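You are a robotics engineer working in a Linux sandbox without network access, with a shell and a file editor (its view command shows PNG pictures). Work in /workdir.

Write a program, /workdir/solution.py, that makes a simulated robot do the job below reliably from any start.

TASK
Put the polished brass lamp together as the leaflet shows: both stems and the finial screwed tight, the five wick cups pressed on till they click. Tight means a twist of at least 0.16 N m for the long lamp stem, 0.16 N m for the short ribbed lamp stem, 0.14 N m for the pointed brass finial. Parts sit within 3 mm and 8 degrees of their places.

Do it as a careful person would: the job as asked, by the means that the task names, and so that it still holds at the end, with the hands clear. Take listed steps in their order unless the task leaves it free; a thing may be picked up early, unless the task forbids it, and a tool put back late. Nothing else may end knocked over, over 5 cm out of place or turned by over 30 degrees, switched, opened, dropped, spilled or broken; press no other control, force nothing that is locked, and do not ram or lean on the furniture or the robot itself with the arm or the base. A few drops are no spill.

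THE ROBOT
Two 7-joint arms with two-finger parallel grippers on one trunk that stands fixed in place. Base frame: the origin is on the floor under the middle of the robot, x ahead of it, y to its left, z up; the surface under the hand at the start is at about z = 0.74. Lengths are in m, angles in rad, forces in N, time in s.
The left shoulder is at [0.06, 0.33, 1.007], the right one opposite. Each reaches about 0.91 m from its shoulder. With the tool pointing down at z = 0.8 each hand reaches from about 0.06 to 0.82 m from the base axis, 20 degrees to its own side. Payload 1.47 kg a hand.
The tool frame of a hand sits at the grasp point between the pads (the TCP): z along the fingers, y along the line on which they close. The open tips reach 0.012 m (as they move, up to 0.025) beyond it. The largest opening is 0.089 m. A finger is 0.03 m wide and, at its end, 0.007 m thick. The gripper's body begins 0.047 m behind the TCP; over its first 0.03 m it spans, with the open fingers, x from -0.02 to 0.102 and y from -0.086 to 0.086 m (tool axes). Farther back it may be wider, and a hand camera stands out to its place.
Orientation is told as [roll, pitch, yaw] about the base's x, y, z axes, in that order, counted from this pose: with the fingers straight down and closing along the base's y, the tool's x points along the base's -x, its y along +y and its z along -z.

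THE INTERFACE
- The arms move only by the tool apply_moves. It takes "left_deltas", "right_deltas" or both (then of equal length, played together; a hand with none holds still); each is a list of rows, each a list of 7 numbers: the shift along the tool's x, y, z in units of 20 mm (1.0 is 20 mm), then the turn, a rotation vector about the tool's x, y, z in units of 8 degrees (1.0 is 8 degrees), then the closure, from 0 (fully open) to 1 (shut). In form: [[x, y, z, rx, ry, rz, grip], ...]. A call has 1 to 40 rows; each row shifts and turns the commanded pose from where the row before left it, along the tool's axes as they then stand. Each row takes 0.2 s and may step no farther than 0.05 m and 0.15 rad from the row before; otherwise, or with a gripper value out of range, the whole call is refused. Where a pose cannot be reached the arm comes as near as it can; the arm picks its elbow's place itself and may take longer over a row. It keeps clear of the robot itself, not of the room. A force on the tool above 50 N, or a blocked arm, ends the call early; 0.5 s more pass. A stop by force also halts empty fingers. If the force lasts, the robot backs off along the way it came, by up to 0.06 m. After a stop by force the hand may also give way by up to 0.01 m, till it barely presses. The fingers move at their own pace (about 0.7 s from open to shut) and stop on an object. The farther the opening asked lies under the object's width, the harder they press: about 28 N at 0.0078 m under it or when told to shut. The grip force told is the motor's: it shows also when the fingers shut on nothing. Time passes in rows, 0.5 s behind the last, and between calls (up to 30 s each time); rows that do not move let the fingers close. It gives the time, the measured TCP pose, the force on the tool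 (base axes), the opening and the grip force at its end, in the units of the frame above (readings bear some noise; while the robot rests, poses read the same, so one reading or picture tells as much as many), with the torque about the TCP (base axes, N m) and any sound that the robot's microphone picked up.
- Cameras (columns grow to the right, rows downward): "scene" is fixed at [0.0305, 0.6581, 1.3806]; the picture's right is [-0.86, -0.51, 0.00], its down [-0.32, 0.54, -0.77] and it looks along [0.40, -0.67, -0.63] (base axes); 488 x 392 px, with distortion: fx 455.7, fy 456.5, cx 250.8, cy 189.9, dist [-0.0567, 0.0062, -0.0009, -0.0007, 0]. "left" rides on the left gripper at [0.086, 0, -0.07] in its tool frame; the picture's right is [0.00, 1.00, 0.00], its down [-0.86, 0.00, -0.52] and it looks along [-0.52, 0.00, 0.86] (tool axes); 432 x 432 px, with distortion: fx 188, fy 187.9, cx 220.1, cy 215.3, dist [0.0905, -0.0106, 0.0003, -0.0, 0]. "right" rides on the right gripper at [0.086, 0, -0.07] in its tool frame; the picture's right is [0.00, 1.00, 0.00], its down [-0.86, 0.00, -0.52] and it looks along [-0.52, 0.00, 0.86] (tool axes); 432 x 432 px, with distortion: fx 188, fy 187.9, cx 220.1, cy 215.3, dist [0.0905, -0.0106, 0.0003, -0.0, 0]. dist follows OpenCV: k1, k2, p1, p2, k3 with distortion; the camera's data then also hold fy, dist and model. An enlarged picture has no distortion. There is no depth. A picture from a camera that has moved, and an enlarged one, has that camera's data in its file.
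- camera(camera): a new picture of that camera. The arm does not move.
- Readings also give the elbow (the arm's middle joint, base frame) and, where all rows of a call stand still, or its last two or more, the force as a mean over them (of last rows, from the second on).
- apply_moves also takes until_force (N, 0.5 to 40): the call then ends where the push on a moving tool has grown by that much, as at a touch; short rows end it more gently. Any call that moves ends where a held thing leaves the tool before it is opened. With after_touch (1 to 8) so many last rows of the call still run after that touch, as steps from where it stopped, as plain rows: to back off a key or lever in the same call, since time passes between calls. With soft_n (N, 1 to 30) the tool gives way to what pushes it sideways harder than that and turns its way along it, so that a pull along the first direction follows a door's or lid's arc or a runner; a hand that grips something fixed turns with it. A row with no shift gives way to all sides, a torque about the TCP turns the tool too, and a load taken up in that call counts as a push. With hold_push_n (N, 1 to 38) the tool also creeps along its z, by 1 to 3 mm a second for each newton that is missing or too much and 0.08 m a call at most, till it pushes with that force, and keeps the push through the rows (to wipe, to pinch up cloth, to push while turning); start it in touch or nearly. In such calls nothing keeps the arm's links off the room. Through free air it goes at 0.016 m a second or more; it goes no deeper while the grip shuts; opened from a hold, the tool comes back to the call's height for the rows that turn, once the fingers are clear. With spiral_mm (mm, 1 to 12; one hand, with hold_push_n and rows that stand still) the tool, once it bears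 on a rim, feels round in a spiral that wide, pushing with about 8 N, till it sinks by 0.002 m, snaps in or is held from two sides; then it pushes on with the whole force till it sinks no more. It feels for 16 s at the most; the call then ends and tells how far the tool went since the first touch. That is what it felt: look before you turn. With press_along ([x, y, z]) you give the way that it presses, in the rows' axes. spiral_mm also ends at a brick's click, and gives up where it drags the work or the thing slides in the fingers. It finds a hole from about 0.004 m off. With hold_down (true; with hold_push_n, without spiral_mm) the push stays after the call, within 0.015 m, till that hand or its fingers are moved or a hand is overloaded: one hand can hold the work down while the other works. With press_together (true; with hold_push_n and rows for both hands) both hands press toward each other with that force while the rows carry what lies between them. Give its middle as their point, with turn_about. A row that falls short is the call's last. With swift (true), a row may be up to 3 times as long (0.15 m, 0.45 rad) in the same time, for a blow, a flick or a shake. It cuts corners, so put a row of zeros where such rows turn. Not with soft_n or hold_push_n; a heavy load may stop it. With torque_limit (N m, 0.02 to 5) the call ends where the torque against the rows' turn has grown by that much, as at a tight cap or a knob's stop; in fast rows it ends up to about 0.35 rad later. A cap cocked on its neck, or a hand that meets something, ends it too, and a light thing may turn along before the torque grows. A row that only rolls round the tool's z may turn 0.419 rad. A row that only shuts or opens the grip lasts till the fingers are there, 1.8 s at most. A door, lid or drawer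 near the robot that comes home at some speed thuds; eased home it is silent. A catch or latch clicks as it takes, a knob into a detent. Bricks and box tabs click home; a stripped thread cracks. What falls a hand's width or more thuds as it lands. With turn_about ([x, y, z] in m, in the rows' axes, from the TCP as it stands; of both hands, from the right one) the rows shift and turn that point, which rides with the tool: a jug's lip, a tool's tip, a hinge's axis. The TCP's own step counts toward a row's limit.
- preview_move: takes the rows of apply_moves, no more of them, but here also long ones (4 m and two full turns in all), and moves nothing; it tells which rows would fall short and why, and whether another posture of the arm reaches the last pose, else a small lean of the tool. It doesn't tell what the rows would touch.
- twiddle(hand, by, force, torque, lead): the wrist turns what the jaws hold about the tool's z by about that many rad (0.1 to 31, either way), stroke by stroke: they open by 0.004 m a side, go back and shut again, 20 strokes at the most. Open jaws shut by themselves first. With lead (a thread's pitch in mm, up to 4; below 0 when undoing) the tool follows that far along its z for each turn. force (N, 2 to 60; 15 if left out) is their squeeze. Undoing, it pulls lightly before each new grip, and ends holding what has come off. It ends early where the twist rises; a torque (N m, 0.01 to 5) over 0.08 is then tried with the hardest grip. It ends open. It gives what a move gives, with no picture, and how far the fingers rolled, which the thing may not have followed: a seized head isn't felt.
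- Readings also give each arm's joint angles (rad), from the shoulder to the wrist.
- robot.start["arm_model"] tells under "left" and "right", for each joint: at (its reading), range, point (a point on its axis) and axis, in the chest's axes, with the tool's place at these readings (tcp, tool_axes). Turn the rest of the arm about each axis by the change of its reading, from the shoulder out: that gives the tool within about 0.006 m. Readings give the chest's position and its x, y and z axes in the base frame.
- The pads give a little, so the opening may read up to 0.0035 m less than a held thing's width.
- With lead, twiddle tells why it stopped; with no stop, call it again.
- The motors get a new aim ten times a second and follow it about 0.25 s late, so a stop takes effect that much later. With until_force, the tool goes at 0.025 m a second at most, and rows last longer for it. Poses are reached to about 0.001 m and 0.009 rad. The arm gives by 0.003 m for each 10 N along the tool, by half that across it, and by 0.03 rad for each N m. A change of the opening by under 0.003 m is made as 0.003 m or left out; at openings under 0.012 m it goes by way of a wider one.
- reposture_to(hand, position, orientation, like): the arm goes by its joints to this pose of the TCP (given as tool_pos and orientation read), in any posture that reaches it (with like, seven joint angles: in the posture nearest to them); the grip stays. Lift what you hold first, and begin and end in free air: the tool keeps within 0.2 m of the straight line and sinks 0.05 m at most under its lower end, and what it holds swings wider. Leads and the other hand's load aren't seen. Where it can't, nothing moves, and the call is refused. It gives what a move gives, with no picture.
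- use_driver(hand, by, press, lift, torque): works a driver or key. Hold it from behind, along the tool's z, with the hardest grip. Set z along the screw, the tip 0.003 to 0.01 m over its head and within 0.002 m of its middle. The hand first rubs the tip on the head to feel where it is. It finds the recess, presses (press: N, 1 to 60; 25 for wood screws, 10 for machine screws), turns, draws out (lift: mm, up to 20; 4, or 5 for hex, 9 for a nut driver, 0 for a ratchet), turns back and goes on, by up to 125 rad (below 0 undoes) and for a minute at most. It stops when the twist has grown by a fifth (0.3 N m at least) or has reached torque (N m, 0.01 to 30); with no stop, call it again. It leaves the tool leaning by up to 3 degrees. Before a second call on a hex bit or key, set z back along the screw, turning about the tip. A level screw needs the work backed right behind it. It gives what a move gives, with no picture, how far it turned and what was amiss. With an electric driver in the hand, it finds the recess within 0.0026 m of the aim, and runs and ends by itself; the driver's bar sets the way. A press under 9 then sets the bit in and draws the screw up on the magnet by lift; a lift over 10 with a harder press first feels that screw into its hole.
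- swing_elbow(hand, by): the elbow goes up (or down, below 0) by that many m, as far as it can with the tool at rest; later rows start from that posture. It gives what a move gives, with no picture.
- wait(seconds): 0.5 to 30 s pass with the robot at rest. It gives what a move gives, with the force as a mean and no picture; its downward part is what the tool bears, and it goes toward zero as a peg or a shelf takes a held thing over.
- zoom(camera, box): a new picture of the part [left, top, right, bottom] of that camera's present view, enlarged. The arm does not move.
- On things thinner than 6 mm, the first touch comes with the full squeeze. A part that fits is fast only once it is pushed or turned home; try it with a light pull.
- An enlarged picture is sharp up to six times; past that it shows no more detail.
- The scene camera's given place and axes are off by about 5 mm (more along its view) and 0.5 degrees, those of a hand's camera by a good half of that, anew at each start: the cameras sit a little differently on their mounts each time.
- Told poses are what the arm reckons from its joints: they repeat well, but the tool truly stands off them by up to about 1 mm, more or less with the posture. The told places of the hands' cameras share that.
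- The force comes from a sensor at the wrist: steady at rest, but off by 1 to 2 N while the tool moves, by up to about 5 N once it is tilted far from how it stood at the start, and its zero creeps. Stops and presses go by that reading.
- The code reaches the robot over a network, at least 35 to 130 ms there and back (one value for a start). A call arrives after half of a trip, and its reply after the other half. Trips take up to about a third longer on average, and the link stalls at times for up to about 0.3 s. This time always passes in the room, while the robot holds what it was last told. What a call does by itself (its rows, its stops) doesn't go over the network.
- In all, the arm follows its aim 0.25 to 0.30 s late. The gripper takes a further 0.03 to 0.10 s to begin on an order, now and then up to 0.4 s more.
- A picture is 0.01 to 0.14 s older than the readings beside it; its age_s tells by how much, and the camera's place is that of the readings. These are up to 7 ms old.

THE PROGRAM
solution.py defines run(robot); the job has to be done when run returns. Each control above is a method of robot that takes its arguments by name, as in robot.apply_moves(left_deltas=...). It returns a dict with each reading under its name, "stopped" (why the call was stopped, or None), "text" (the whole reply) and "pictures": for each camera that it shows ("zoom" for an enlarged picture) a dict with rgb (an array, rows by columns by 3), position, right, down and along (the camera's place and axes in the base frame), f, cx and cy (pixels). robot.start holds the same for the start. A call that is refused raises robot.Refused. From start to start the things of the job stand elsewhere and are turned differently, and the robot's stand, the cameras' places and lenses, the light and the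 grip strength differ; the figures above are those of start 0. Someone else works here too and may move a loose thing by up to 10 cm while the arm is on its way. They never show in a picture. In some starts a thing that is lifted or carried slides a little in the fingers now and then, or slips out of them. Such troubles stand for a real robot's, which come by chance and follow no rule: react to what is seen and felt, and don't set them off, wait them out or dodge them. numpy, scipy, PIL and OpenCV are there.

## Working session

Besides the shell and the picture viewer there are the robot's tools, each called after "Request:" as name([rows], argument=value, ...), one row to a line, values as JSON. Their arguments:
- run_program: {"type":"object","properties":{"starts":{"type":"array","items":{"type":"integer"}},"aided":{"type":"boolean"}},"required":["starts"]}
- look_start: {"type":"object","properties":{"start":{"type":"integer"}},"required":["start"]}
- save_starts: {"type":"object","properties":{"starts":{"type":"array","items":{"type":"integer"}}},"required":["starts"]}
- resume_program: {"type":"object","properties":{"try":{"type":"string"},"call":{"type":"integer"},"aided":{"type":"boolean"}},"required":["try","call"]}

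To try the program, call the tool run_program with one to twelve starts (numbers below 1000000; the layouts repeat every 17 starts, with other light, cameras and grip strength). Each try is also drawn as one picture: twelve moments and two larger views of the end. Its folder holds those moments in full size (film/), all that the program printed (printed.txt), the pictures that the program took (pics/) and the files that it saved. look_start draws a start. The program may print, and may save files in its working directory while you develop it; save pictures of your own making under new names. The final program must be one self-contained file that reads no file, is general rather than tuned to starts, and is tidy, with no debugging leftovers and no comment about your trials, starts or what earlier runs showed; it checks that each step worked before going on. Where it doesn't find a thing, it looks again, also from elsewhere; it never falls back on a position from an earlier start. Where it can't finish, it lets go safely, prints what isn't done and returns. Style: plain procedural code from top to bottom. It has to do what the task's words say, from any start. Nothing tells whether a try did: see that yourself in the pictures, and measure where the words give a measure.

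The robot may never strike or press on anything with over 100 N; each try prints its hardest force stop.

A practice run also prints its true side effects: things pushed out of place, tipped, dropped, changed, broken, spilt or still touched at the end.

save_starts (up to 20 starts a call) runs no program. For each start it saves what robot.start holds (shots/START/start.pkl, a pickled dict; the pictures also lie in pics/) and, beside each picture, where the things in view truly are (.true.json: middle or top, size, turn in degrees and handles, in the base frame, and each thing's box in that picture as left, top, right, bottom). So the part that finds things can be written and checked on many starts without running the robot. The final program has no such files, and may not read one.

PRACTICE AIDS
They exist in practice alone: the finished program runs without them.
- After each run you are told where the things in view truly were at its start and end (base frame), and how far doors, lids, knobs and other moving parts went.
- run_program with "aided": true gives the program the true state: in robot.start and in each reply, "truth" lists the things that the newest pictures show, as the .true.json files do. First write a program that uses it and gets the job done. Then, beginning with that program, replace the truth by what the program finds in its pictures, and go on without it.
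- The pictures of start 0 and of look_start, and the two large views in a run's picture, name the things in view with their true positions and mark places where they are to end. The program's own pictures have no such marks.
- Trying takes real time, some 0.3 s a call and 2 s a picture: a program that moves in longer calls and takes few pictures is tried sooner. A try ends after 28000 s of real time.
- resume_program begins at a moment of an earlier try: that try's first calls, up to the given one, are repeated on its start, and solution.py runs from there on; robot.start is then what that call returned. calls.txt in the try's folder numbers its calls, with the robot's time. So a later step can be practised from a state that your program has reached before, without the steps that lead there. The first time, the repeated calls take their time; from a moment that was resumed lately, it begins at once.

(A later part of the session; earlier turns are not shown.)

```bash
cd /workdir/dev; cat s6_work.py
```

```text
# ---------------------------------------------------------------- picking and setting down

# For a grip from above: the height of the finger tips over the part's base, and its width there.
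TOP_GRIP = {"dish": (0.006, 0.024), "bead": (0.003, 0.0315), "long": (0.062, 0.028), "ring": (0.012, 0.025),
            "short": (0.017, 0.028), "cup": (0.012, 0.035), "bowl": (0.009, 0.024), "finial": (0.014, 0.027)}
WAIST_WIDTH = {"long": 0.0295, "short": 0.028, "finial": 0.027, "cup": 0.035, "bead": 0.0315}
BACK_OFF = 0.09
LAMP_ZONE = 0.165


def is_upright(thing):
    return tilt_of(thing) < (0.45 if thing.kind in ("dish", "bowl", "ring") else 0.3)


def grasp_pose(thing, grasp):
    """The tool pose of a grasp: slanted from the part's axis towards a side, with the camera towards its top."""
    axis = thing.R[:, 2]
    side = grasp.side - (grasp.side @ axis) * axis
    side /= norm(side)
    z = -axis * np.cos(grasp.slant) - side * np.sin(grasp.slant)
    x = (axis * np.sin(grasp.slant) - side * np.cos(grasp.slant)) * grasp.flip
    contact = thing.p + grasp.height * axis
    return contact - grasp.aside * x - (tip_reach(grasp.width) - grasp.depth) * z, np.column_stack([x, np.cross(z, x), z])


def top_grasps(thing):
    height, width = TOP_GRIP[thing.kind]
    return [Record(side=heading(yaw), slant=0.0, flip=1, height=height, depth=0.0, aside=0.0, width=width, cost=0.0)
            for yaw in np.arange(24) * np.pi / 12]


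def side_grasps(thing):
    """Grasps of a part's waist that are slanted from its axis. Deep grips cost the least."""
    kind, tilt = thing.kind, tilt_of(thing)
    if kind not in WAIST:
        return []
    if is_upright(thing):
        ways_in = [(heading(yaw), slant, 1) for yaw in np.arange(12) * np.pi / 6 for slant in (0.4, 0.8)]
    else:
        side = UP if tilt < 2.9 else heading(0)
        ways_in = [(side, tilt - lean, 1) for lean in (0.6, 0.52, 0.44, 0.35, 0.26, 0.13, 0.0, -0.3, -0.6)]
        ways_in += [(side, tilt - lean, -1) for lean in (0.0, -0.3, 0.3, 0.6)]
    return [Record(side=side, slant=slant, flip=flip, height=WAIST[kind], depth=depth, aside=aside,
                   width=WAIST_WIDTH[kind], cost=(0.012 - depth) * 250 + abs(aside) * 60)
            for side, slant, flip in ways_in for depth in (0.012, 0.01, 0.0085, 0.007)
            for aside in (0.0, 0.003, 0.006, -0.004)]


def clear_grasps(thing, grasps):
    """Those grasps for which there is room, each with its pose and opening, the best first."""
    tree, skins, clear, taken = obstacles(thing), {}, [], {}
    for grasp in sorted(grasps, key=lambda grasp: grasp.cost):
        way = (*grasp.side, grasp.slant, grasp.flip)
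        if taken.get(way, 0) >= 3:
            continue
        grasp.pose = grasp_pose(thing, grasp)
        for spare, fine in ((0.014, 0.0), (0.008, 1.0)):
            grasp.opening = grasp.width + spare
            for width in (grasp.opening, grasp.width):
                if width not in skins:
                    skins[width] = gripper_skin(width)
            room = room_at(grasp.pose, skins[grasp.width], tree)
            for back in (0.0, 0.012, 0.025, 0.045, 0.07):
                if room > 0.0025:
                    room = min(room, room_at(backed_off(grasp.pose, back), skins[grasp.opening], tree))
            if room > 0.0025:
                grasp.cost += fine + 300 * max(0.012 - room, 0)
                clear.append(grasp)
                taken[way] = taken.get(way, 0) + 1
                break
    return sorted(clear, key=lambda grasp: grasp.cost)


def plan_pick(hand, thing, grasp, tree):
    """The joint angles after the part is lifted, or None if the hand can't get there."""
    above = backed_off(grasp.pose, BACK_OFF)
    if not within_reach(hand, grasp.pose):
        return None
    found = route(hand, reading(hand, "joint angles"), pose_of(hand), above, gripper_skin(grasp.opening), tree)
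    if found and follows(hand, found[1], line(above, grasp.pose)[1:], tree) is not None:
        return found[1]
    return None


def look_closely(hand, thing):
    """Refits a part from close by, and makes sure that nothing has been put beside it."""
    view = close_up(hand, thing, 0.045)
    spread = [0.008, 0.008, 0.0003, 0.015, 0.015, 0.04]
    again = fit(thing, [view], LEVEL if thing.level else spread, 0.0002)
    again = fit(again, [view], LEVEL if thing.level else spread, 0.0002, 0.002)
    note('close', mm(middle_of(again) - middle_of(thing)), 'ax', norm(again.R[:, 2] - thing.R[:, 2]), 'm', again.match, again.seen, 'abs', absence(again, [view]), err(again))
    others = [other for other in state.loose if other is not thing]
    if again.match < 0.6 or again.seen < 0.025 or absence(again, [view]) > 0.12:
        state.loose = others
        raise Retry(f"the {thing.kind} is not where it was", thing.p)
    state.loose = others + [again]
    strange = (view.label == BRASS) & ~cover(view, state.loose + [state.lamp], 0.005)
    strange = overhead(view, strange, state.table_height + 0.02) & state.table
    if cv2.distanceTransform(strange, cv2.DIST_L2, 5).max() * MAP_CELL > 0.008 and not state.warned:
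        state.warned = True
        raise Retry(f"something new lies beside the {thing.kind}", thing.p)
    state.warned = False
    return again


def pick(hand, thing, grasp):
    """Takes the part and lifts it. Tells whether the arm could get there."""
    note('PICK', hand, thing.kind, middle_of(thing), 't', tilt_of(thing), *([] if grasp.slant == 0 else ['s', grasp.slant, grasp.flip, 'd', grasp.depth, grasp.aside]))
    take_turn(hand)
    set_opening(hand, grasp.opening)
    if travel(hand, [backed_off(grasp.pose, BACK_OFF)], [grasp.pose]) is None:
        return False
    pause(hand, 1)
    thing = look_closely(hand, thing)
    pose = grasp_pose(thing, grasp)
    if room_at(pose, gripper_skin(grasp.opening), obstacles(thing), -0.001) < 0.001:
        raise Retry(f"there is no room for that grip on the {thing.kind}")
    near = backed_off(pose, min(max((corners_of(thing) - pose[0]) @ -pose[1][:, 2]) + 0.03, 0.045))
    touched = glide(hand, near, until_force=6)
    if not touched:
        settle(hand, near, 0.001)
        touched = glide(hand, pose, until_force=6)
    if not touched:
        settle(hand, pose)
    held = in_tool(pose_of(hand), thing)
    if (pose[0] - pose_of(hand)[0]) @ pose[1][:, 2] > 0.003:
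        trouble = "met something above"
    else:
        set_opening(hand, 0)
        pause(hand, 1)
        held = in_tool(pose_of(hand), thing)
        held.p[1] -= (held.p + grasp.height * held.R[:, 2])[1]
        trouble = "missed" if abs(opening_of(hand) + 0.001 - grasp.width) > 0.004 else None
        note('gripped', mm(opening_of(hand)), 'TOUCHED' * touched, mm((pose_of(hand)[0] - pose[0]) @ pose[1]), reading(hand, 'wrist_force'))
    state.loose = [other for other in state.loose if other is not thing]
    if not trouble:
        gripped = in_world(hand, held)
        view = close_up(hand, gripped, 0.012)
        note('absence', absence(gripped, [view]), err(gripped))
        trouble = "took a poor hold of" if absence(gripped, [view]) > 0.15 else None
    if trouble:
        set_opening(hand, grasp.opening)
        glide(hand, backed_off(pose, BACK_OFF), step=0.02)
        raise Retry(f"the fingers {trouble} the {thing.kind}", thing.p)
    held.width, held.grasp = opening_of(hand), grasp
    state.held[hand] = held
    glide(hand, backed_off(pose, 0.02), step=0.007)
    glide(hand, backed_off(pose, BACK_OFF), step=0.02)
    return True


def look_at_load(hand):
    """Measures how the part now sits between the fingers; a tilt is only believed if it is plain to see."""
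    held, pose = state.held[hand], pose_of(hand)
    view = close_up(hand, in_world(hand, held), 0.014)
    spin = 0.05 if held.kind in ("ring", "bowl") else 0.003
    fits = []
    for slid, spread in ((0.0, [0.0004, 0.0003, 0.002, 0.003, 0.004 + 0.02 * held.grasp.slant, spin]),
                         (0.004, [0.004, 0.0005, 0.004, 0.01, 0.2, spin])):
        guess = in_world(hand, held)
        guess.p = guess.p - slid * UP
        fits.append(fit(guess, [view], spread, 0.0004, 0.004, pose[1]))
        again = fits[-1]
        note('load', mm(in_tool(pose, again).p - held.p), 'ax', in_tool(pose, again).R[:2, 2] - held.R[:2, 2], 'm', again.match, again.seen, 'abs', absence(again, [view]), err(again), 'was', err(in_world(hand, held)))
    firm, loose = fits
    best = loose if firm.match < 0.6 and loose.match > 0.75 and loose.seen > 1.4 * firm.seen else firm
    if best.match > 0.6 and best.seen > 0.025:
        state.held[hand] = in_tool(pose, copy_of(best, sightings=[]))
    return state.held[hand]


def pose_for(held, p, R):
    """The tool pose that brings a held part to this pose."""
    frame = R @ held.R.T
    return p - frame @ held.p, frame


def standing_frame(held, yaw):
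    """The part's frame when it stands upright and the tool is turned to this yaw."""
    axis = held.R[:, 2] * [1, 0, 1]
    frame = tool_frame(yaw, np.arctan2(axis[0], -axis[2]))
    normal = np.cross(frame @ held.R[:, 2], UP)
    return rot(normal) @ frame @ held.R


def resting_frames(held, upright, was):
    """Frames in which a held part can be set down: upright, or else as it rested before."""
    if upright:
        return [standing_frame(held, yaw) for yaw in np.arange(16) * np.pi / 8]
    return [rot(UP * yaw) @ was.R for yaw in np.arange(16) * np.pi / 8]


def reaches_lamp(hand, kind):
    top = state.lamp.p + UP * (SEATS[kind] + TOP_GRIP[kind][0] + 0.05)
    return within_reach(hand, (top, FINGERS_DOWN))


def free_spots(thing, upright, takers=HANDS):
    """Flat places clear of the lamp, the edges and other parts, from which the thing can be taken to the lamp."""
    radius = np.hypot(*thing.shape.points[:, :2].T).max() if upright else thing.shape.middle[2]
    size = int(2 * (radius + 0.01) / MAP_CELL)
    flat = ndimage.maximum_filter(state.floor, size) == ndimage.minimum_filter(state.floor, size)
    inside = ndimage.distance_transform_edt(np.pad(state.table, 1))[1:-1, 1:-1] * MAP_CELL
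    spots = cell_points(0.0)
    spots[..., 2] = state.floor
    chosen = (flat & (inside > radius + 0.045) & (ndimage.maximum_filter(state.bank, 90) == 0))[::12, ::12]
    spots = spots[::12, ::12][chosen]
    gap = obstacles(thing).query(spots + 0.012 * UP)[0] - radius
    hands = [hand for hand in takers if reaches_lamp(hand, thing.kind)] or HANDS
    costs = []
    for spot, room in zip(spots, gap):
        far = norm((spot - state.lamp.p)[:2])
        easy = any(SIDE[hand] * spot[1] > -0.12 and within_reach(hand, (spot + 0.24 * UP, FINGERS_DOWN))
                   and within_reach(hand, (spot * [0.9, 1, 1] + 0.03 * UP, FINGERS_DOWN)) for hand in hands)
        if room > 0.035 and far > LAMP_ZONE + 0.015 + max(radius - 0.02, 0) and spot[0] > 0.24 and easy:
            costs.append((norm(spot - thing.p) + 0.7 * far + 3 * max(0.06 - room, 0), tuple(spot)))
    return [np.array(spot) for _, spot in sorted(costs)]


def resting_pose(held, spot, R):
    corners = held.shape.points @ R.T
    middle = R @ held.shape.middle
    return pose_for(held, spot - middle * [1, 1, 0] - corners[:, 2].min() * UP, R)


def plan_set_down(hand, joints, start, held, frames, spots, without=None):
    """Yields spots and frames in which the hand can set the part down and get away again."""
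    loaded, opened, tries = gripper_skin(held.width, held), gripper_skin(held.width + 0.013), 0
    shoulder, tree = state.arms[hand].points[0], obstacles(without)
    for spot in [spot for spot in spots if SIDE[hand] * spot[1] > -0.14][:70]:
        poses = [(resting_pose(held, spot, R), R) for R in frames]
        outward = (spot - shoulder) / norm(spot - shoulder)
        poses.sort(key=lambda pair: norm(rotvec(pair[0][1].T @ start[1])) * 0.1 + abs(pair[0][1][:, 2] @ outward - 0.6))
        poses = (pair for pair in poses if within_reach(hand, pair[0]) and all(
            room_at(backed_off(pair[0], back), opened, tree, 0.0005, 0.01) >= 0.01 for back in (0, 0.035, 0.07)))
        for (pose, R), _ in zip(poses, range(5)):
            tries += 1
            if tries > 30:
                return
            above, away = raised(pose, 0.035), backed_off(pose, 0.07)
            found = route(hand, joints, start, above, loaded, tree, low=True)
            after = follows(hand, found[1], line(above, pose)[1:] + line(pose, away)[1:], tree) if found else None
            placed = copy_of(held, p=pose[0] + pose[1] @ held.p, R=R)
            if after is not None and way_out(hand, after, away, opened, obstacles(without, [placed])):
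                yield Record(spot=spot, R=R, legs=found[0], pose=pose)


def set_down(hand, upright, was, spots):
    held = look_at_load(hand)
    plans = plan_set_down(hand, reading(hand, "joint angles"), pose_of(hand), held, resting_frames(held, upright, was),
                          spots)
    plan = next((plan for plan in plans
                 if previewed(hand, preview_poses(hand, plan.legs, [plan.pose, backed_off(plan.pose, 0.07)]))), None)
    if plan is None:
        return False
    note('SET DOWN', plan.spot, split_frame(plan.pose[1]))
    go(hand, plan.legs)
    pause(hand, 1)
    held = look_at_load(hand)
    R = standing_frame(held, split_frame(plan.pose[1])[0]) if upright else plan.R
    pose = resting_pose(held, plan.spot, R)
    settle(hand, raised(pose, 0.012), 0.002)
    touched = glide(hand, raised(pose, -0.012), until_force=3)
    note('down', touched, mm(pose_of(hand)[0] - pose[0]))
    thing = in_world(hand, held)
    if upright:
        thing = copy_of(new_thing(held.kind, np.append(thing.p[:2], plan.spot[2]), rot(UP * yaw_of(thing))), level=True)
    state.loose.append(thing)
    let_go(hand, 0.07)
    return True


def let_go(hand, back, width=None):
    state.held[hand] = None
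    set_opening(hand, (width or opening_of(hand)) + 0.013)
    pose = pose_of(hand)
    glide(hand, backed_off(pose, min(back, 0.022)), step=0.01)
    if back > 0.025:
        glide(hand, backed_off(pose, back))


def hands_for(thing):
    return sorted(HANDS, key=lambda hand: -SIDE[hand] * thing.p[1] + 0.05 * state.parked[hand])


def shift(thing, takers=HANDS):
    """Moves a part to a free spot and stands it up there, or, failing that, lays it down there as it lay."""
    tree = obstacles()
    grasps = clear_grasps(thing, side_grasps(thing) + (top_grasps(thing) if is_upright(thing) else []))
    for upright in (True, False)[:2 - is_upright(thing)]:
        spots = free_spots(thing, upright, takers)
        suited = [grasp for grasp in grasps if not upright or (grasp.flip > 0 and grasp.slant < 1.35)]
        suited.sort(key=lambda grasp: grasp.cost + (2 * grasp.slant if upright else abs(grasp.slant - tilt_of(thing))))
        failures = []
        for grasp, hand in [(grasp, hand) for grasp in suited for hand in hands_for(thing) if spots]:
            held = copy_of(in_tool(grasp.pose, thing), width=grasp.width)
            frames = resting_frames(held, upright, thing)
            way = (hand, round(grasp.slant, 1), grasp.flip)
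            if failures.count(way) > 2 or not within_reach(hand, grasp.pose) or lowest_point(held, frames[0]) < 0.0005:
                continue
            joints = plan_pick(hand, thing, grasp, tree)
            start = backed_off(grasp.pose, BACK_OFF)
            if (joints is not None and next(plan_set_down(hand, joints, start, held, frames, spots, thing), None)
                    and pick(hand, thing, grasp)):
                if not set_down(hand, upright, thing, spots):
                    raise Retry(f"no place was found for the {thing.kind}")
                return True
            failures += [way] * (1 if is_upright(thing) and joints is None else 2)
    return False


def lowest_point(held, R):
    """How far the gripper stays above the surface on which the held part stands in this frame."""
    p, frame = resting_pose(held, np.zeros(3), R)
    skin = gripper_skin(held.width)
    return (skin.points @ frame[2] - skin.padding).min() + p[2]
```

```bash
cd /workdir/dev; cat s7_lamp.py
```

```text
# ---------------------------------------------------------------- putting parts on the lamp

STEPS = ["dish", "bead", "long", "ring", "bead", "short", "cup", "cup", "cup", "cup", "cup", "bowl", "finial"]
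# The height of the highest seat of each kind above the base of the foot.
SEATS = {"dish": 0.046, "bead": 0.18, "long": 0.086, "ring": 0.156, "short": 0.2, "cup": 0.172, "bowl": 0.244,
         "finial": 0.266}
SCREWED = ("long", "short", "finial")
PITCH = 0.0015
THREAD_LENGTH = 0.006
# The angle through which a part is sure to run freely on its thread.
FREE_RUN = 3.1 * 2 * np.pi
TWIST = 0.24


def open_seats(kind):
    """Where a part of this kind goes next, in the lamp's axes, and how far the stud or peg stands above that."""
    if kind == "cup":
        pegs = [PEG_RADIUS * heading(k * FIFTH) + SEATS["cup"] * UP for k in range(5)]
        return [peg for peg in pegs if all(norm(peg - part.p) > 0.01 for part in state.mounted)], 0.008
    seat = SEATS[kind] if kind != "bead" or any(part.kind == "ring" for part in state.mounted) else 0.066
    return [seat * UP], max(corners_of(part)[:, 2].max() for part in state.mounted) - seat


def mounting_poses(held, near_yaw):
    """Pairs of a seat and the tool pose that holds the part just above its stud or peg, the handiest first."""
    seats, stud = open_seats(held.kind)
    frames = [standing_frame(held, yaw) for yaw in near_yaw + np.arange(24) * np.pi / 12]
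    if held.kind == "bowl":
        frames = [state.lamp.R @ rot(UP * (k + 0.5) * FIFTH) for k in range(5)]
    options = []
    for seat in seats:
        for R in frames:
            pose = pose_for(held, state.lamp.p + state.lamp.R @ seat + stud * UP, R)
            cost = 0.2 * abs(wrap(split_frame(pose[1])[0] - near_yaw))
            if held.kind == "cup":
                cost += 3 * (1 - pose[1][:, 0] @ state.lamp.R @ seat / PEG_RADIUS)
            if held.kind == "ring":
                cost += 2 * abs(wrap(np.arctan2(R[1, 0], R[0, 0]) - np.pi, FIFTH))
            options.append((cost, seat, pose))
    return [option[1:] for option in sorted(options, key=lambda option: option[0])]


def plan_mount(hand, joints, start, held, tree):
    """Ways to carry the part to a seat on the lamp."""
    loaded, opened = gripper_skin(held.width, held), gripper_skin(held.width + 0.012)
    stud, tries = open_seats(held.kind)[1], 0
    for seat, pose in mounting_poses(held, split_frame(start[1])[0]):
        seated = raised(pose, -stud)
        if held.kind == "cup" and min(room_at(at, opened, tree) for at in (seated, raised(pose, 0.02))) < 0.008:
            continue
        for hover in (0.04, 0.015):
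            if not within_reach(hand, raised(pose, hover)):
                continue
            tries += 1
            if tries > 30:
                return
            found = route(hand, joints, start, raised(pose, hover), loaded, tree, low=True)
            if found and follows(hand, found[1], line(raised(pose, hover), seated)[1:], tree) is not None:
                yield Record(seat=seat, legs=found[0], seated=seated)
                break


def fetch(kind):
    """Takes a part of this kind from above with a hand that can bring it to the lamp; tells which hand."""
    for _ in range(4):
        freshen()
        things = [thing for thing in state.loose if thing.kind == kind]
        if not things:
            raise Retry(f"the {kind} is missing")
        things.sort(key=lambda thing: norm(thing.p - state.lamp.p))
        tree, unable = obstacles(), set()
        for thing in [thing for thing in things if is_upright(thing)]:
            grasps, others = clear_grasps(thing, top_grasps(thing)), obstacles(thing)
            for hand in hands_for(thing):
                yaw = split_frame(pose_of(hand)[1])[0]
                grasps.sort(key=lambda grasp: grasp.cost + 0.2 * abs(wrap(split_frame(grasp.pose[1])[0] - yaw)))
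                for grasp in grasps[:8] if hand not in unable else []:
                    joints = plan_pick(hand, thing, grasp, tree)
                    if joints is None or abs(joints[6]) > TURNING_LIMIT:
                        continue
                    held = copy_of(in_tool(grasp.pose, thing), width=grasp.width)
                    if not next(plan_mount(hand, joints, backed_off(grasp.pose, BACK_OFF), held, others), None):
                        unable.add(hand)
                        break
                    if pick(hand, thing, grasp):
                        return hand
        if not any(shift(thing, [hand for hand in HANDS if hand not in unable]) for thing in things):
            raise Retry(f"no grip on the {kind} was found", things[0].p)
    raise Retry(f"the {kind} could not be brought within reach")


def roll(hand, angle, step, lead=0.0, **options):
    """Turns the tool about its own z, following a thread of this lead. Tells whether it stopped, and the angle made."""
    count = int(abs(angle) / step) + 1
    row = [0, 0, lead * angle / (2 * np.pi) / count / 0.02, 0, 0, angle / count / np.radians(8), state.closure[hand]]
    winding, yaw = winding_of(hand), split_frame(pose_of(hand)[1])[0]
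    stopped = drive(hand, [[float(value) for value in row]] * count, **options)
    made = winding - winding_of(hand)
    return stopped, made + wrap(yaw - split_frame(pose_of(hand)[1])[0] - made)


def room_to_turn(hand):
    return 0.92 * (winding_of(hand) + TURNING_LIMIT)


def wind_back(hand):
    roll(hand, min(0.92 * (winding_of(hand) - TURNING_LIMIT), 0), 0.41)


def aim_at_seat(hand, seat):
    """Looks at the part and the lamp; tells the tool pose in which the part sits on the seat."""
    pause(hand, 1)
    held = look_at_load(hand)
    if not locate_lamp([close_up(hand, state.lamp, 0.012)]):
        view = panorama(hand)
        view.hidden |= cover(view, [in_world(hand, held)], 0.008)
        view.label[view.hidden] = UNKNOWN
        if not locate_lamp([view], 0.13):
            raise Retry("the lamp is not where it was", state.lamp.p)
        return None
    R = standing_frame(held, split_frame(pose_of(hand)[1])[0])
    if held.kind == "bowl":
        R = rot(UP * wrap(yaw_of(state.lamp) + FIFTH / 2 - np.arctan2(R[1, 0], R[0, 0]), FIFTH)) @ R
    if norm(held.R[:, 2] + UP) < 0.025:
        R = tool_frame(split_frame(R @ held.R.T)[0]) @ held.R
    return pose_for(held, state.lamp.p + state.lamp.R @ seat, R)


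def height_over(hand, seated):
    return pose_of(hand)[0][2] - seated[0][2]


def lower_onto(hand, seated, stud, enough):
    """Lowers the part over the stud until it touches down; feels for the hole if it lands on the stud's end."""
    above = raised(seated, stud + 0.005)
    if not glide(hand, above, until_force=5):
        settle(hand, above)
        glide(hand, raised(seated, -0.006), step=0.003, until_force=5)
    note('lowered', mm(height_over(hand, seated)), 'of', stud * 1e3, mm(pose_of(hand)[0] - seated[0])[:2], reading(hand, 'wrist_force'))
    if height_over(hand, seated) > enough and not clicked():
        pause(hand, 2, hold_push_n=9, spiral_mm=5)
        note('spiral', mm(height_over(hand, seated)), mm(pose_of(hand)[0] - seated[0])[:2], state.reading['stopped'], [k for k in state.reading['text'].split('\n') if 'spiral' in k or 'touch' in k])
        glide(hand, (np.append(pose_of(hand)[0][:2], seated[0][2] - 0.006), seated[1]), step=0.003, until_force=5)
        note('lowered again', mm(height_over(hand, seated)), reading(hand, 'wrist_force'))
    return height_over(hand, seated) <= enough or clicked()


def twist_on(hand):
    pause(hand, 2)
    return float(reading(hand, "ft_torque")[2])


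def holds_fast(hand, idle):
    """Tries the part in the fingers with a light pull."""
    return bear(hand, idle, -3.0, 0.0028)


def start_thread(hand, idle):
    """Gives a part that sits on its stud a first turn. Tells the angle made, or None if the thread did not catch."""
    p, R = pose_of(hand)
    angle = room_to_turn(hand)
    pivot = in_world(hand, state.held[hand]).p * [1, 1, 0]
    poses = [(pivot + rot(-UP * a) @ (p - pivot) - UP * (PITCH * a / (2 * np.pi) + min(a, 0.5) * 0.002), rot(-UP * a) @ R)
             for a in np.linspace(0, angle, int(angle / 0.145) + 2)]
    stopped = drive(hand, rows_along(hand, poses), torque_limit=0.15)
    note('first stroke', angle, stopped, reading(hand, 'wrist_force'), reading(hand, 'ft_torque'), 'idle', idle)
    z = pose_of(hand)[0][2]
    caught = holds_fast(hand, idle)
    note('pull', caught, mm(pose_of(hand)[0][2] - z), reading(hand, 'wrist_force'))
    return angle if caught else None


def grip_anew(hand, kind, axis, turned):
    """Lets go of a screwed part, turns back and grips it again. Tells the force and the twist read without touch."""
    set_opening(hand, TOP_GRIP[kind][1] + 0.011)
    wind_back(hand)
    thread = max(THREAD_LENGTH - PITCH * turned / (2 * np.pi), 0)
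    height = state.lamp.p[2] + SEATS[kind] + thread + TOP_GRIP[kind][0] + tip_reach(TOP_GRIP[kind][1])
    settle(hand, (np.append(axis, height), tool_frame(split_frame(pose_of(hand)[1])[0])), 0.0007)
    zero, idle = twist_on(hand), force_on(hand)
    set_opening(hand, 0)
    if abs(opening_of(hand) + 0.001 - TOP_GRIP[kind][1]) > 0.004:
        let_go(hand, 0.1, TOP_GRIP[kind][1])
        raise Retry(f"the {kind} is not on its stud", state.lamp.p)
    return idle, zero


def screw_in(hand, idle):
    """Screws a part on till it is tight; tells whether the thread caught.

    For the last turn the hand presses down, so that the foot doesn't turn along on the felt.
    """
    kind = state.held[hand].kind
    turned = start_thread(hand, idle)
    if turned is None:
        return False
    state.held[hand], stopped, twists = None, False, []
    while turned < 2 * np.pi * THREAD_LENGTH / PITCH + 12:
        idle, zero = grip_anew(hand, kind, pose_of(hand)[0][:2], turned)
        if not stopped and turned < FREE_RUN - 1:
            stopped, made = roll(hand, min(room_to_turn(hand), FREE_RUN - turned), 0.41, PITCH, torque_limit=0.15)
            turned += made
            note('stroke', stopped, turned / 2 / np.pi, reading(hand, 'wrist_force'), reading(hand, 'ft_torque'), 'zero', zero, opening_of(hand), winding_of(hand))
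            continue
        twist = 0.0
        for _ in range(12):
            bear(hand, idle, 11, 0.003)
            if abs(twist) < 0.06:
                turned += roll(hand, room_to_turn(hand), 0.1, PITCH, torque_limit=0.11)[1]
            else:
                turned += roll(hand, np.clip((TWIST + 0.03 - twist) / 1.6, 0.05, 0.16), 0.05)[1]
            twist = twist_on(hand) - zero
            note('twist', twist, turned / 2 / np.pi, reading(hand, 'wrist_force') - idle, winding_of(hand))
            twists.append(twist)
            if twist > TWIST or sum(other > 0.8 * TWIST for other in twists) > 4:
                state.lamp.p[:2] = pose_of(hand)[0][:2]
                if turned < 0.6 * FREE_RUN:
                    raise Stuck(f"the {kind} jams on its thread")
                return True
            if room_to_turn(hand) < 0.4:
                break
    raise Stuck(f"the {kind} does not get tight")


def clicked():
    return "snap" in state.sounds or "click" in state.sounds


def press_on(hand):
    """Lets go of a cup on its peg and presses on its rim till it clicks. If it isn't fast, it is taken back."""
    held, gripping = state.held[hand], pose_of(hand)
    over_rim = OUTLINES["cup"][-1][0] / 1000 - TOP_GRIP["cup"][0]
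    let_go(hand, over_rim + 0.008)
    if not clicked():
        set_opening(hand, 0.022)
        settle(hand, raised(gripping, over_rim + 0.008), 0.001)
        idle = force_on(hand)
        if not glide(hand, raised(gripping, over_rim - 0.007), step=0.002, until_force=4):
            glide(hand, raised(gripping, 0.1))
            raise Retry("the cup fell off its peg", gripping[0])
        note('rim', mm(pose_of(hand)[0] - gripping[0]), clicked())
        bear(hand, idle, 43, 0.012, clicked)
        note('press', mm(pose_of(hand)[0] - gripping[0]), force_on(hand) - idle, state.sounds, opening_of(hand))
        glide(hand, raised(gripping, over_rim + 0.012), step=0.01)
    if clicked():
        return True
    set_opening(hand, held.width + 0.012)
    glide(hand, gripping, until_force=4)
    idle = force_on(hand)
    set_opening(hand, 0)
    state.held[hand] = held
    return holds_fast(hand, idle)


def put_on(hand):
    """Carries the part in the hand to its seat and fixes it there."""
    kind, width = state.held[hand].kind, state.held[hand].width
    stud = open_seats(kind)[1]
    # After a miss, the aim is moved to either side along the way in which the fingers don't centre the part.
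    asides = [0.0, 0.0, 0.0016, -0.0016]
    for _ in range(7):
        plans = plan_mount(hand, reading(hand, "joint angles"), pose_of(hand), state.held[hand], obstacles())
        plan = next((plan for plan in plans if previewed(hand, preview_poses(hand, plan.legs, [plan.seated]))), None)
        if plan is None:
            raise Retry(f"no way to the lamp was found for the {kind}")
        go(hand, plan.legs)
        if kind in SCREWED:
            wind_back(hand)
        hover = pose_of(hand)
        seated = aim_at_seat(hand, plan.seat)
        if seated is None or norm((seated[0] - hover[0])[:2]) > 0.012:
            continue
        seated = seated[0] + asides.pop(0) * seated[1][:, 0], seated[1]
        part = in_tool((state.lamp.p, state.lamp.R), copy_of(state.held[hand], R=seated[1] @ state.held[hand].R))
        idle, state.sounds = force_on(hand), ""
        if kind in SCREWED:
            done = lower_onto(hand, seated, stud, stud + 0.003) and screw_in(hand, idle)
        elif kind == "cup":
            done = lower_onto(hand, seated, stud, 0.0035) and press_on(hand)
        else:
            done = lower_onto(hand, seated, stud, 0.006)
        note('PUT', kind, done)
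        if done:
            add_to_lamp(kind, plan.seat, yaw_of(part))
            top = corners_of(state.lamp)[:, 2].max() if kind != "cup" else pose_of(hand)[0][2]
            let_go(hand, top + 0.042 - pose_of(hand)[0][2], width)
            return
        if glide(hand, raised(pose_of(hand), stud + 0.012 - height_over(hand, seated)), step=0.003, until_force=8):
            raise Stuck(f"the {kind} sticks on the lamp")
        if kind in SCREWED:
            wind_back(hand)
        if not asides:
            break
    raise Retry(f"the {kind} did not go on")


def add_to_lamp(kind, seat, yaw):
    if kind == "ring":
        state.lamp.R = rot(UP * yaw) @ state.lamp.R
    state.mounted.append(new_thing(kind, seat, rot(UP * yaw * (kind == "bowl"))))
    shape = make_shape([piece @ part.R.T + part.p for part in state.mounted for piece in part.shape.pieces],
                       np.vstack([part.shape.skin @ part.R.T + part.p for part in state.mounted]))
    state.lamp = copy_of(state.lamp, shape=shape)


# ---------------------------------------------------------------- the job

def persist(action, attempts=8):
    """Carries out an action; after a mishap, frees the hands, looks again and tries anew."""
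    trouble = None
    for _ in range(attempts):
        try:
            if trouble:
                free_hands()
                search(trouble.place)
            return action()
        except Retry as error:
            print("Trying again:", error)
            note('RETRY', str(error))
            trouble = error
    raise Stuck(str(trouble))


def free_hands():
    for hand in HANDS:
        held = state.held[hand]
        if held:
            thing = in_world(hand, held)
            upright = norm(held.R[:, 2] + UP) < 1.25
            if not set_down(hand, upright, thing, free_spots(thing, upright)):
                raise Stuck(f"no place was found to set the {held.kind} down")


def needs_shifting(thing):
    in_the_way = norm((middle_of(thing) - state.lamp.p)[:2]) < LAMP_ZONE and thing.kind in ("cup", "bowl", "finial", "short")
    return not is_upright(thing) or in_the_way


def lay_out():
    """Stands up what lies, and clears the space round the lamp while it is still low."""
    for _ in range(16):
        freshen()
        things = sorted(filter(needs_shifting, state.loose), key=lambda thing: norm(middle_of(thing) - state.lamp.p))
        if not any(shift(thing) for thing in things):
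            return


def find_all():
    if missing():
        raise Retry("not all parts were found: " + ", ".join(missing()))


def mount(kind):
    put_on(fetch(kind))


def assemble():
    persist(lay_out)
    for kind in STEPS:
        persist(lambda: mount(kind))


def set_up(robot):
    state.robot, state.reading = robot, dict(robot.start)
    state.arms = {hand: read_arm(hand) for hand in HANDS}
    state.mount, state.cast = {hand: np.zeros(6) for hand in HANDS}, {}
    state.closure, state.held = {hand: 0.0 for hand in HANDS}, {hand: None for hand in HANDS}
    state.parked = {hand: False for hand in HANDS}
    state.shapes, state.loose, state.mounted, state.lamp = SHAPES, [], [], None
    state.surveyed, state.warned, state.sounds, state.table_height = False, False, "", TABLE_HEIGHT
    set_ground(np.full(MAP_SIZE, TABLE_HEIGHT), np.zeros(MAP_SIZE))


def run(robot):
    set_up(robot)
    try:
        for hand in HANDS:
            p, R = pose_of(hand)
            glide(hand, (np.append(p[:2], max(p[2], 1.06)), R))
        persist(first_survey)
        persist(find_all, 3)
        assemble()
        print("The lamp is put together.")
    except Stuck as error:
        print("Not finished:", error)
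    for hand in HANDS:
        try:
            park(hand)
        except Retry as error:
            print("Not parked:", error)
    travel("left", [(np.array([0.3, 0.2, 1.1]), tool_frame(yaw)) for yaw in (-0.9, -0.5)])
```

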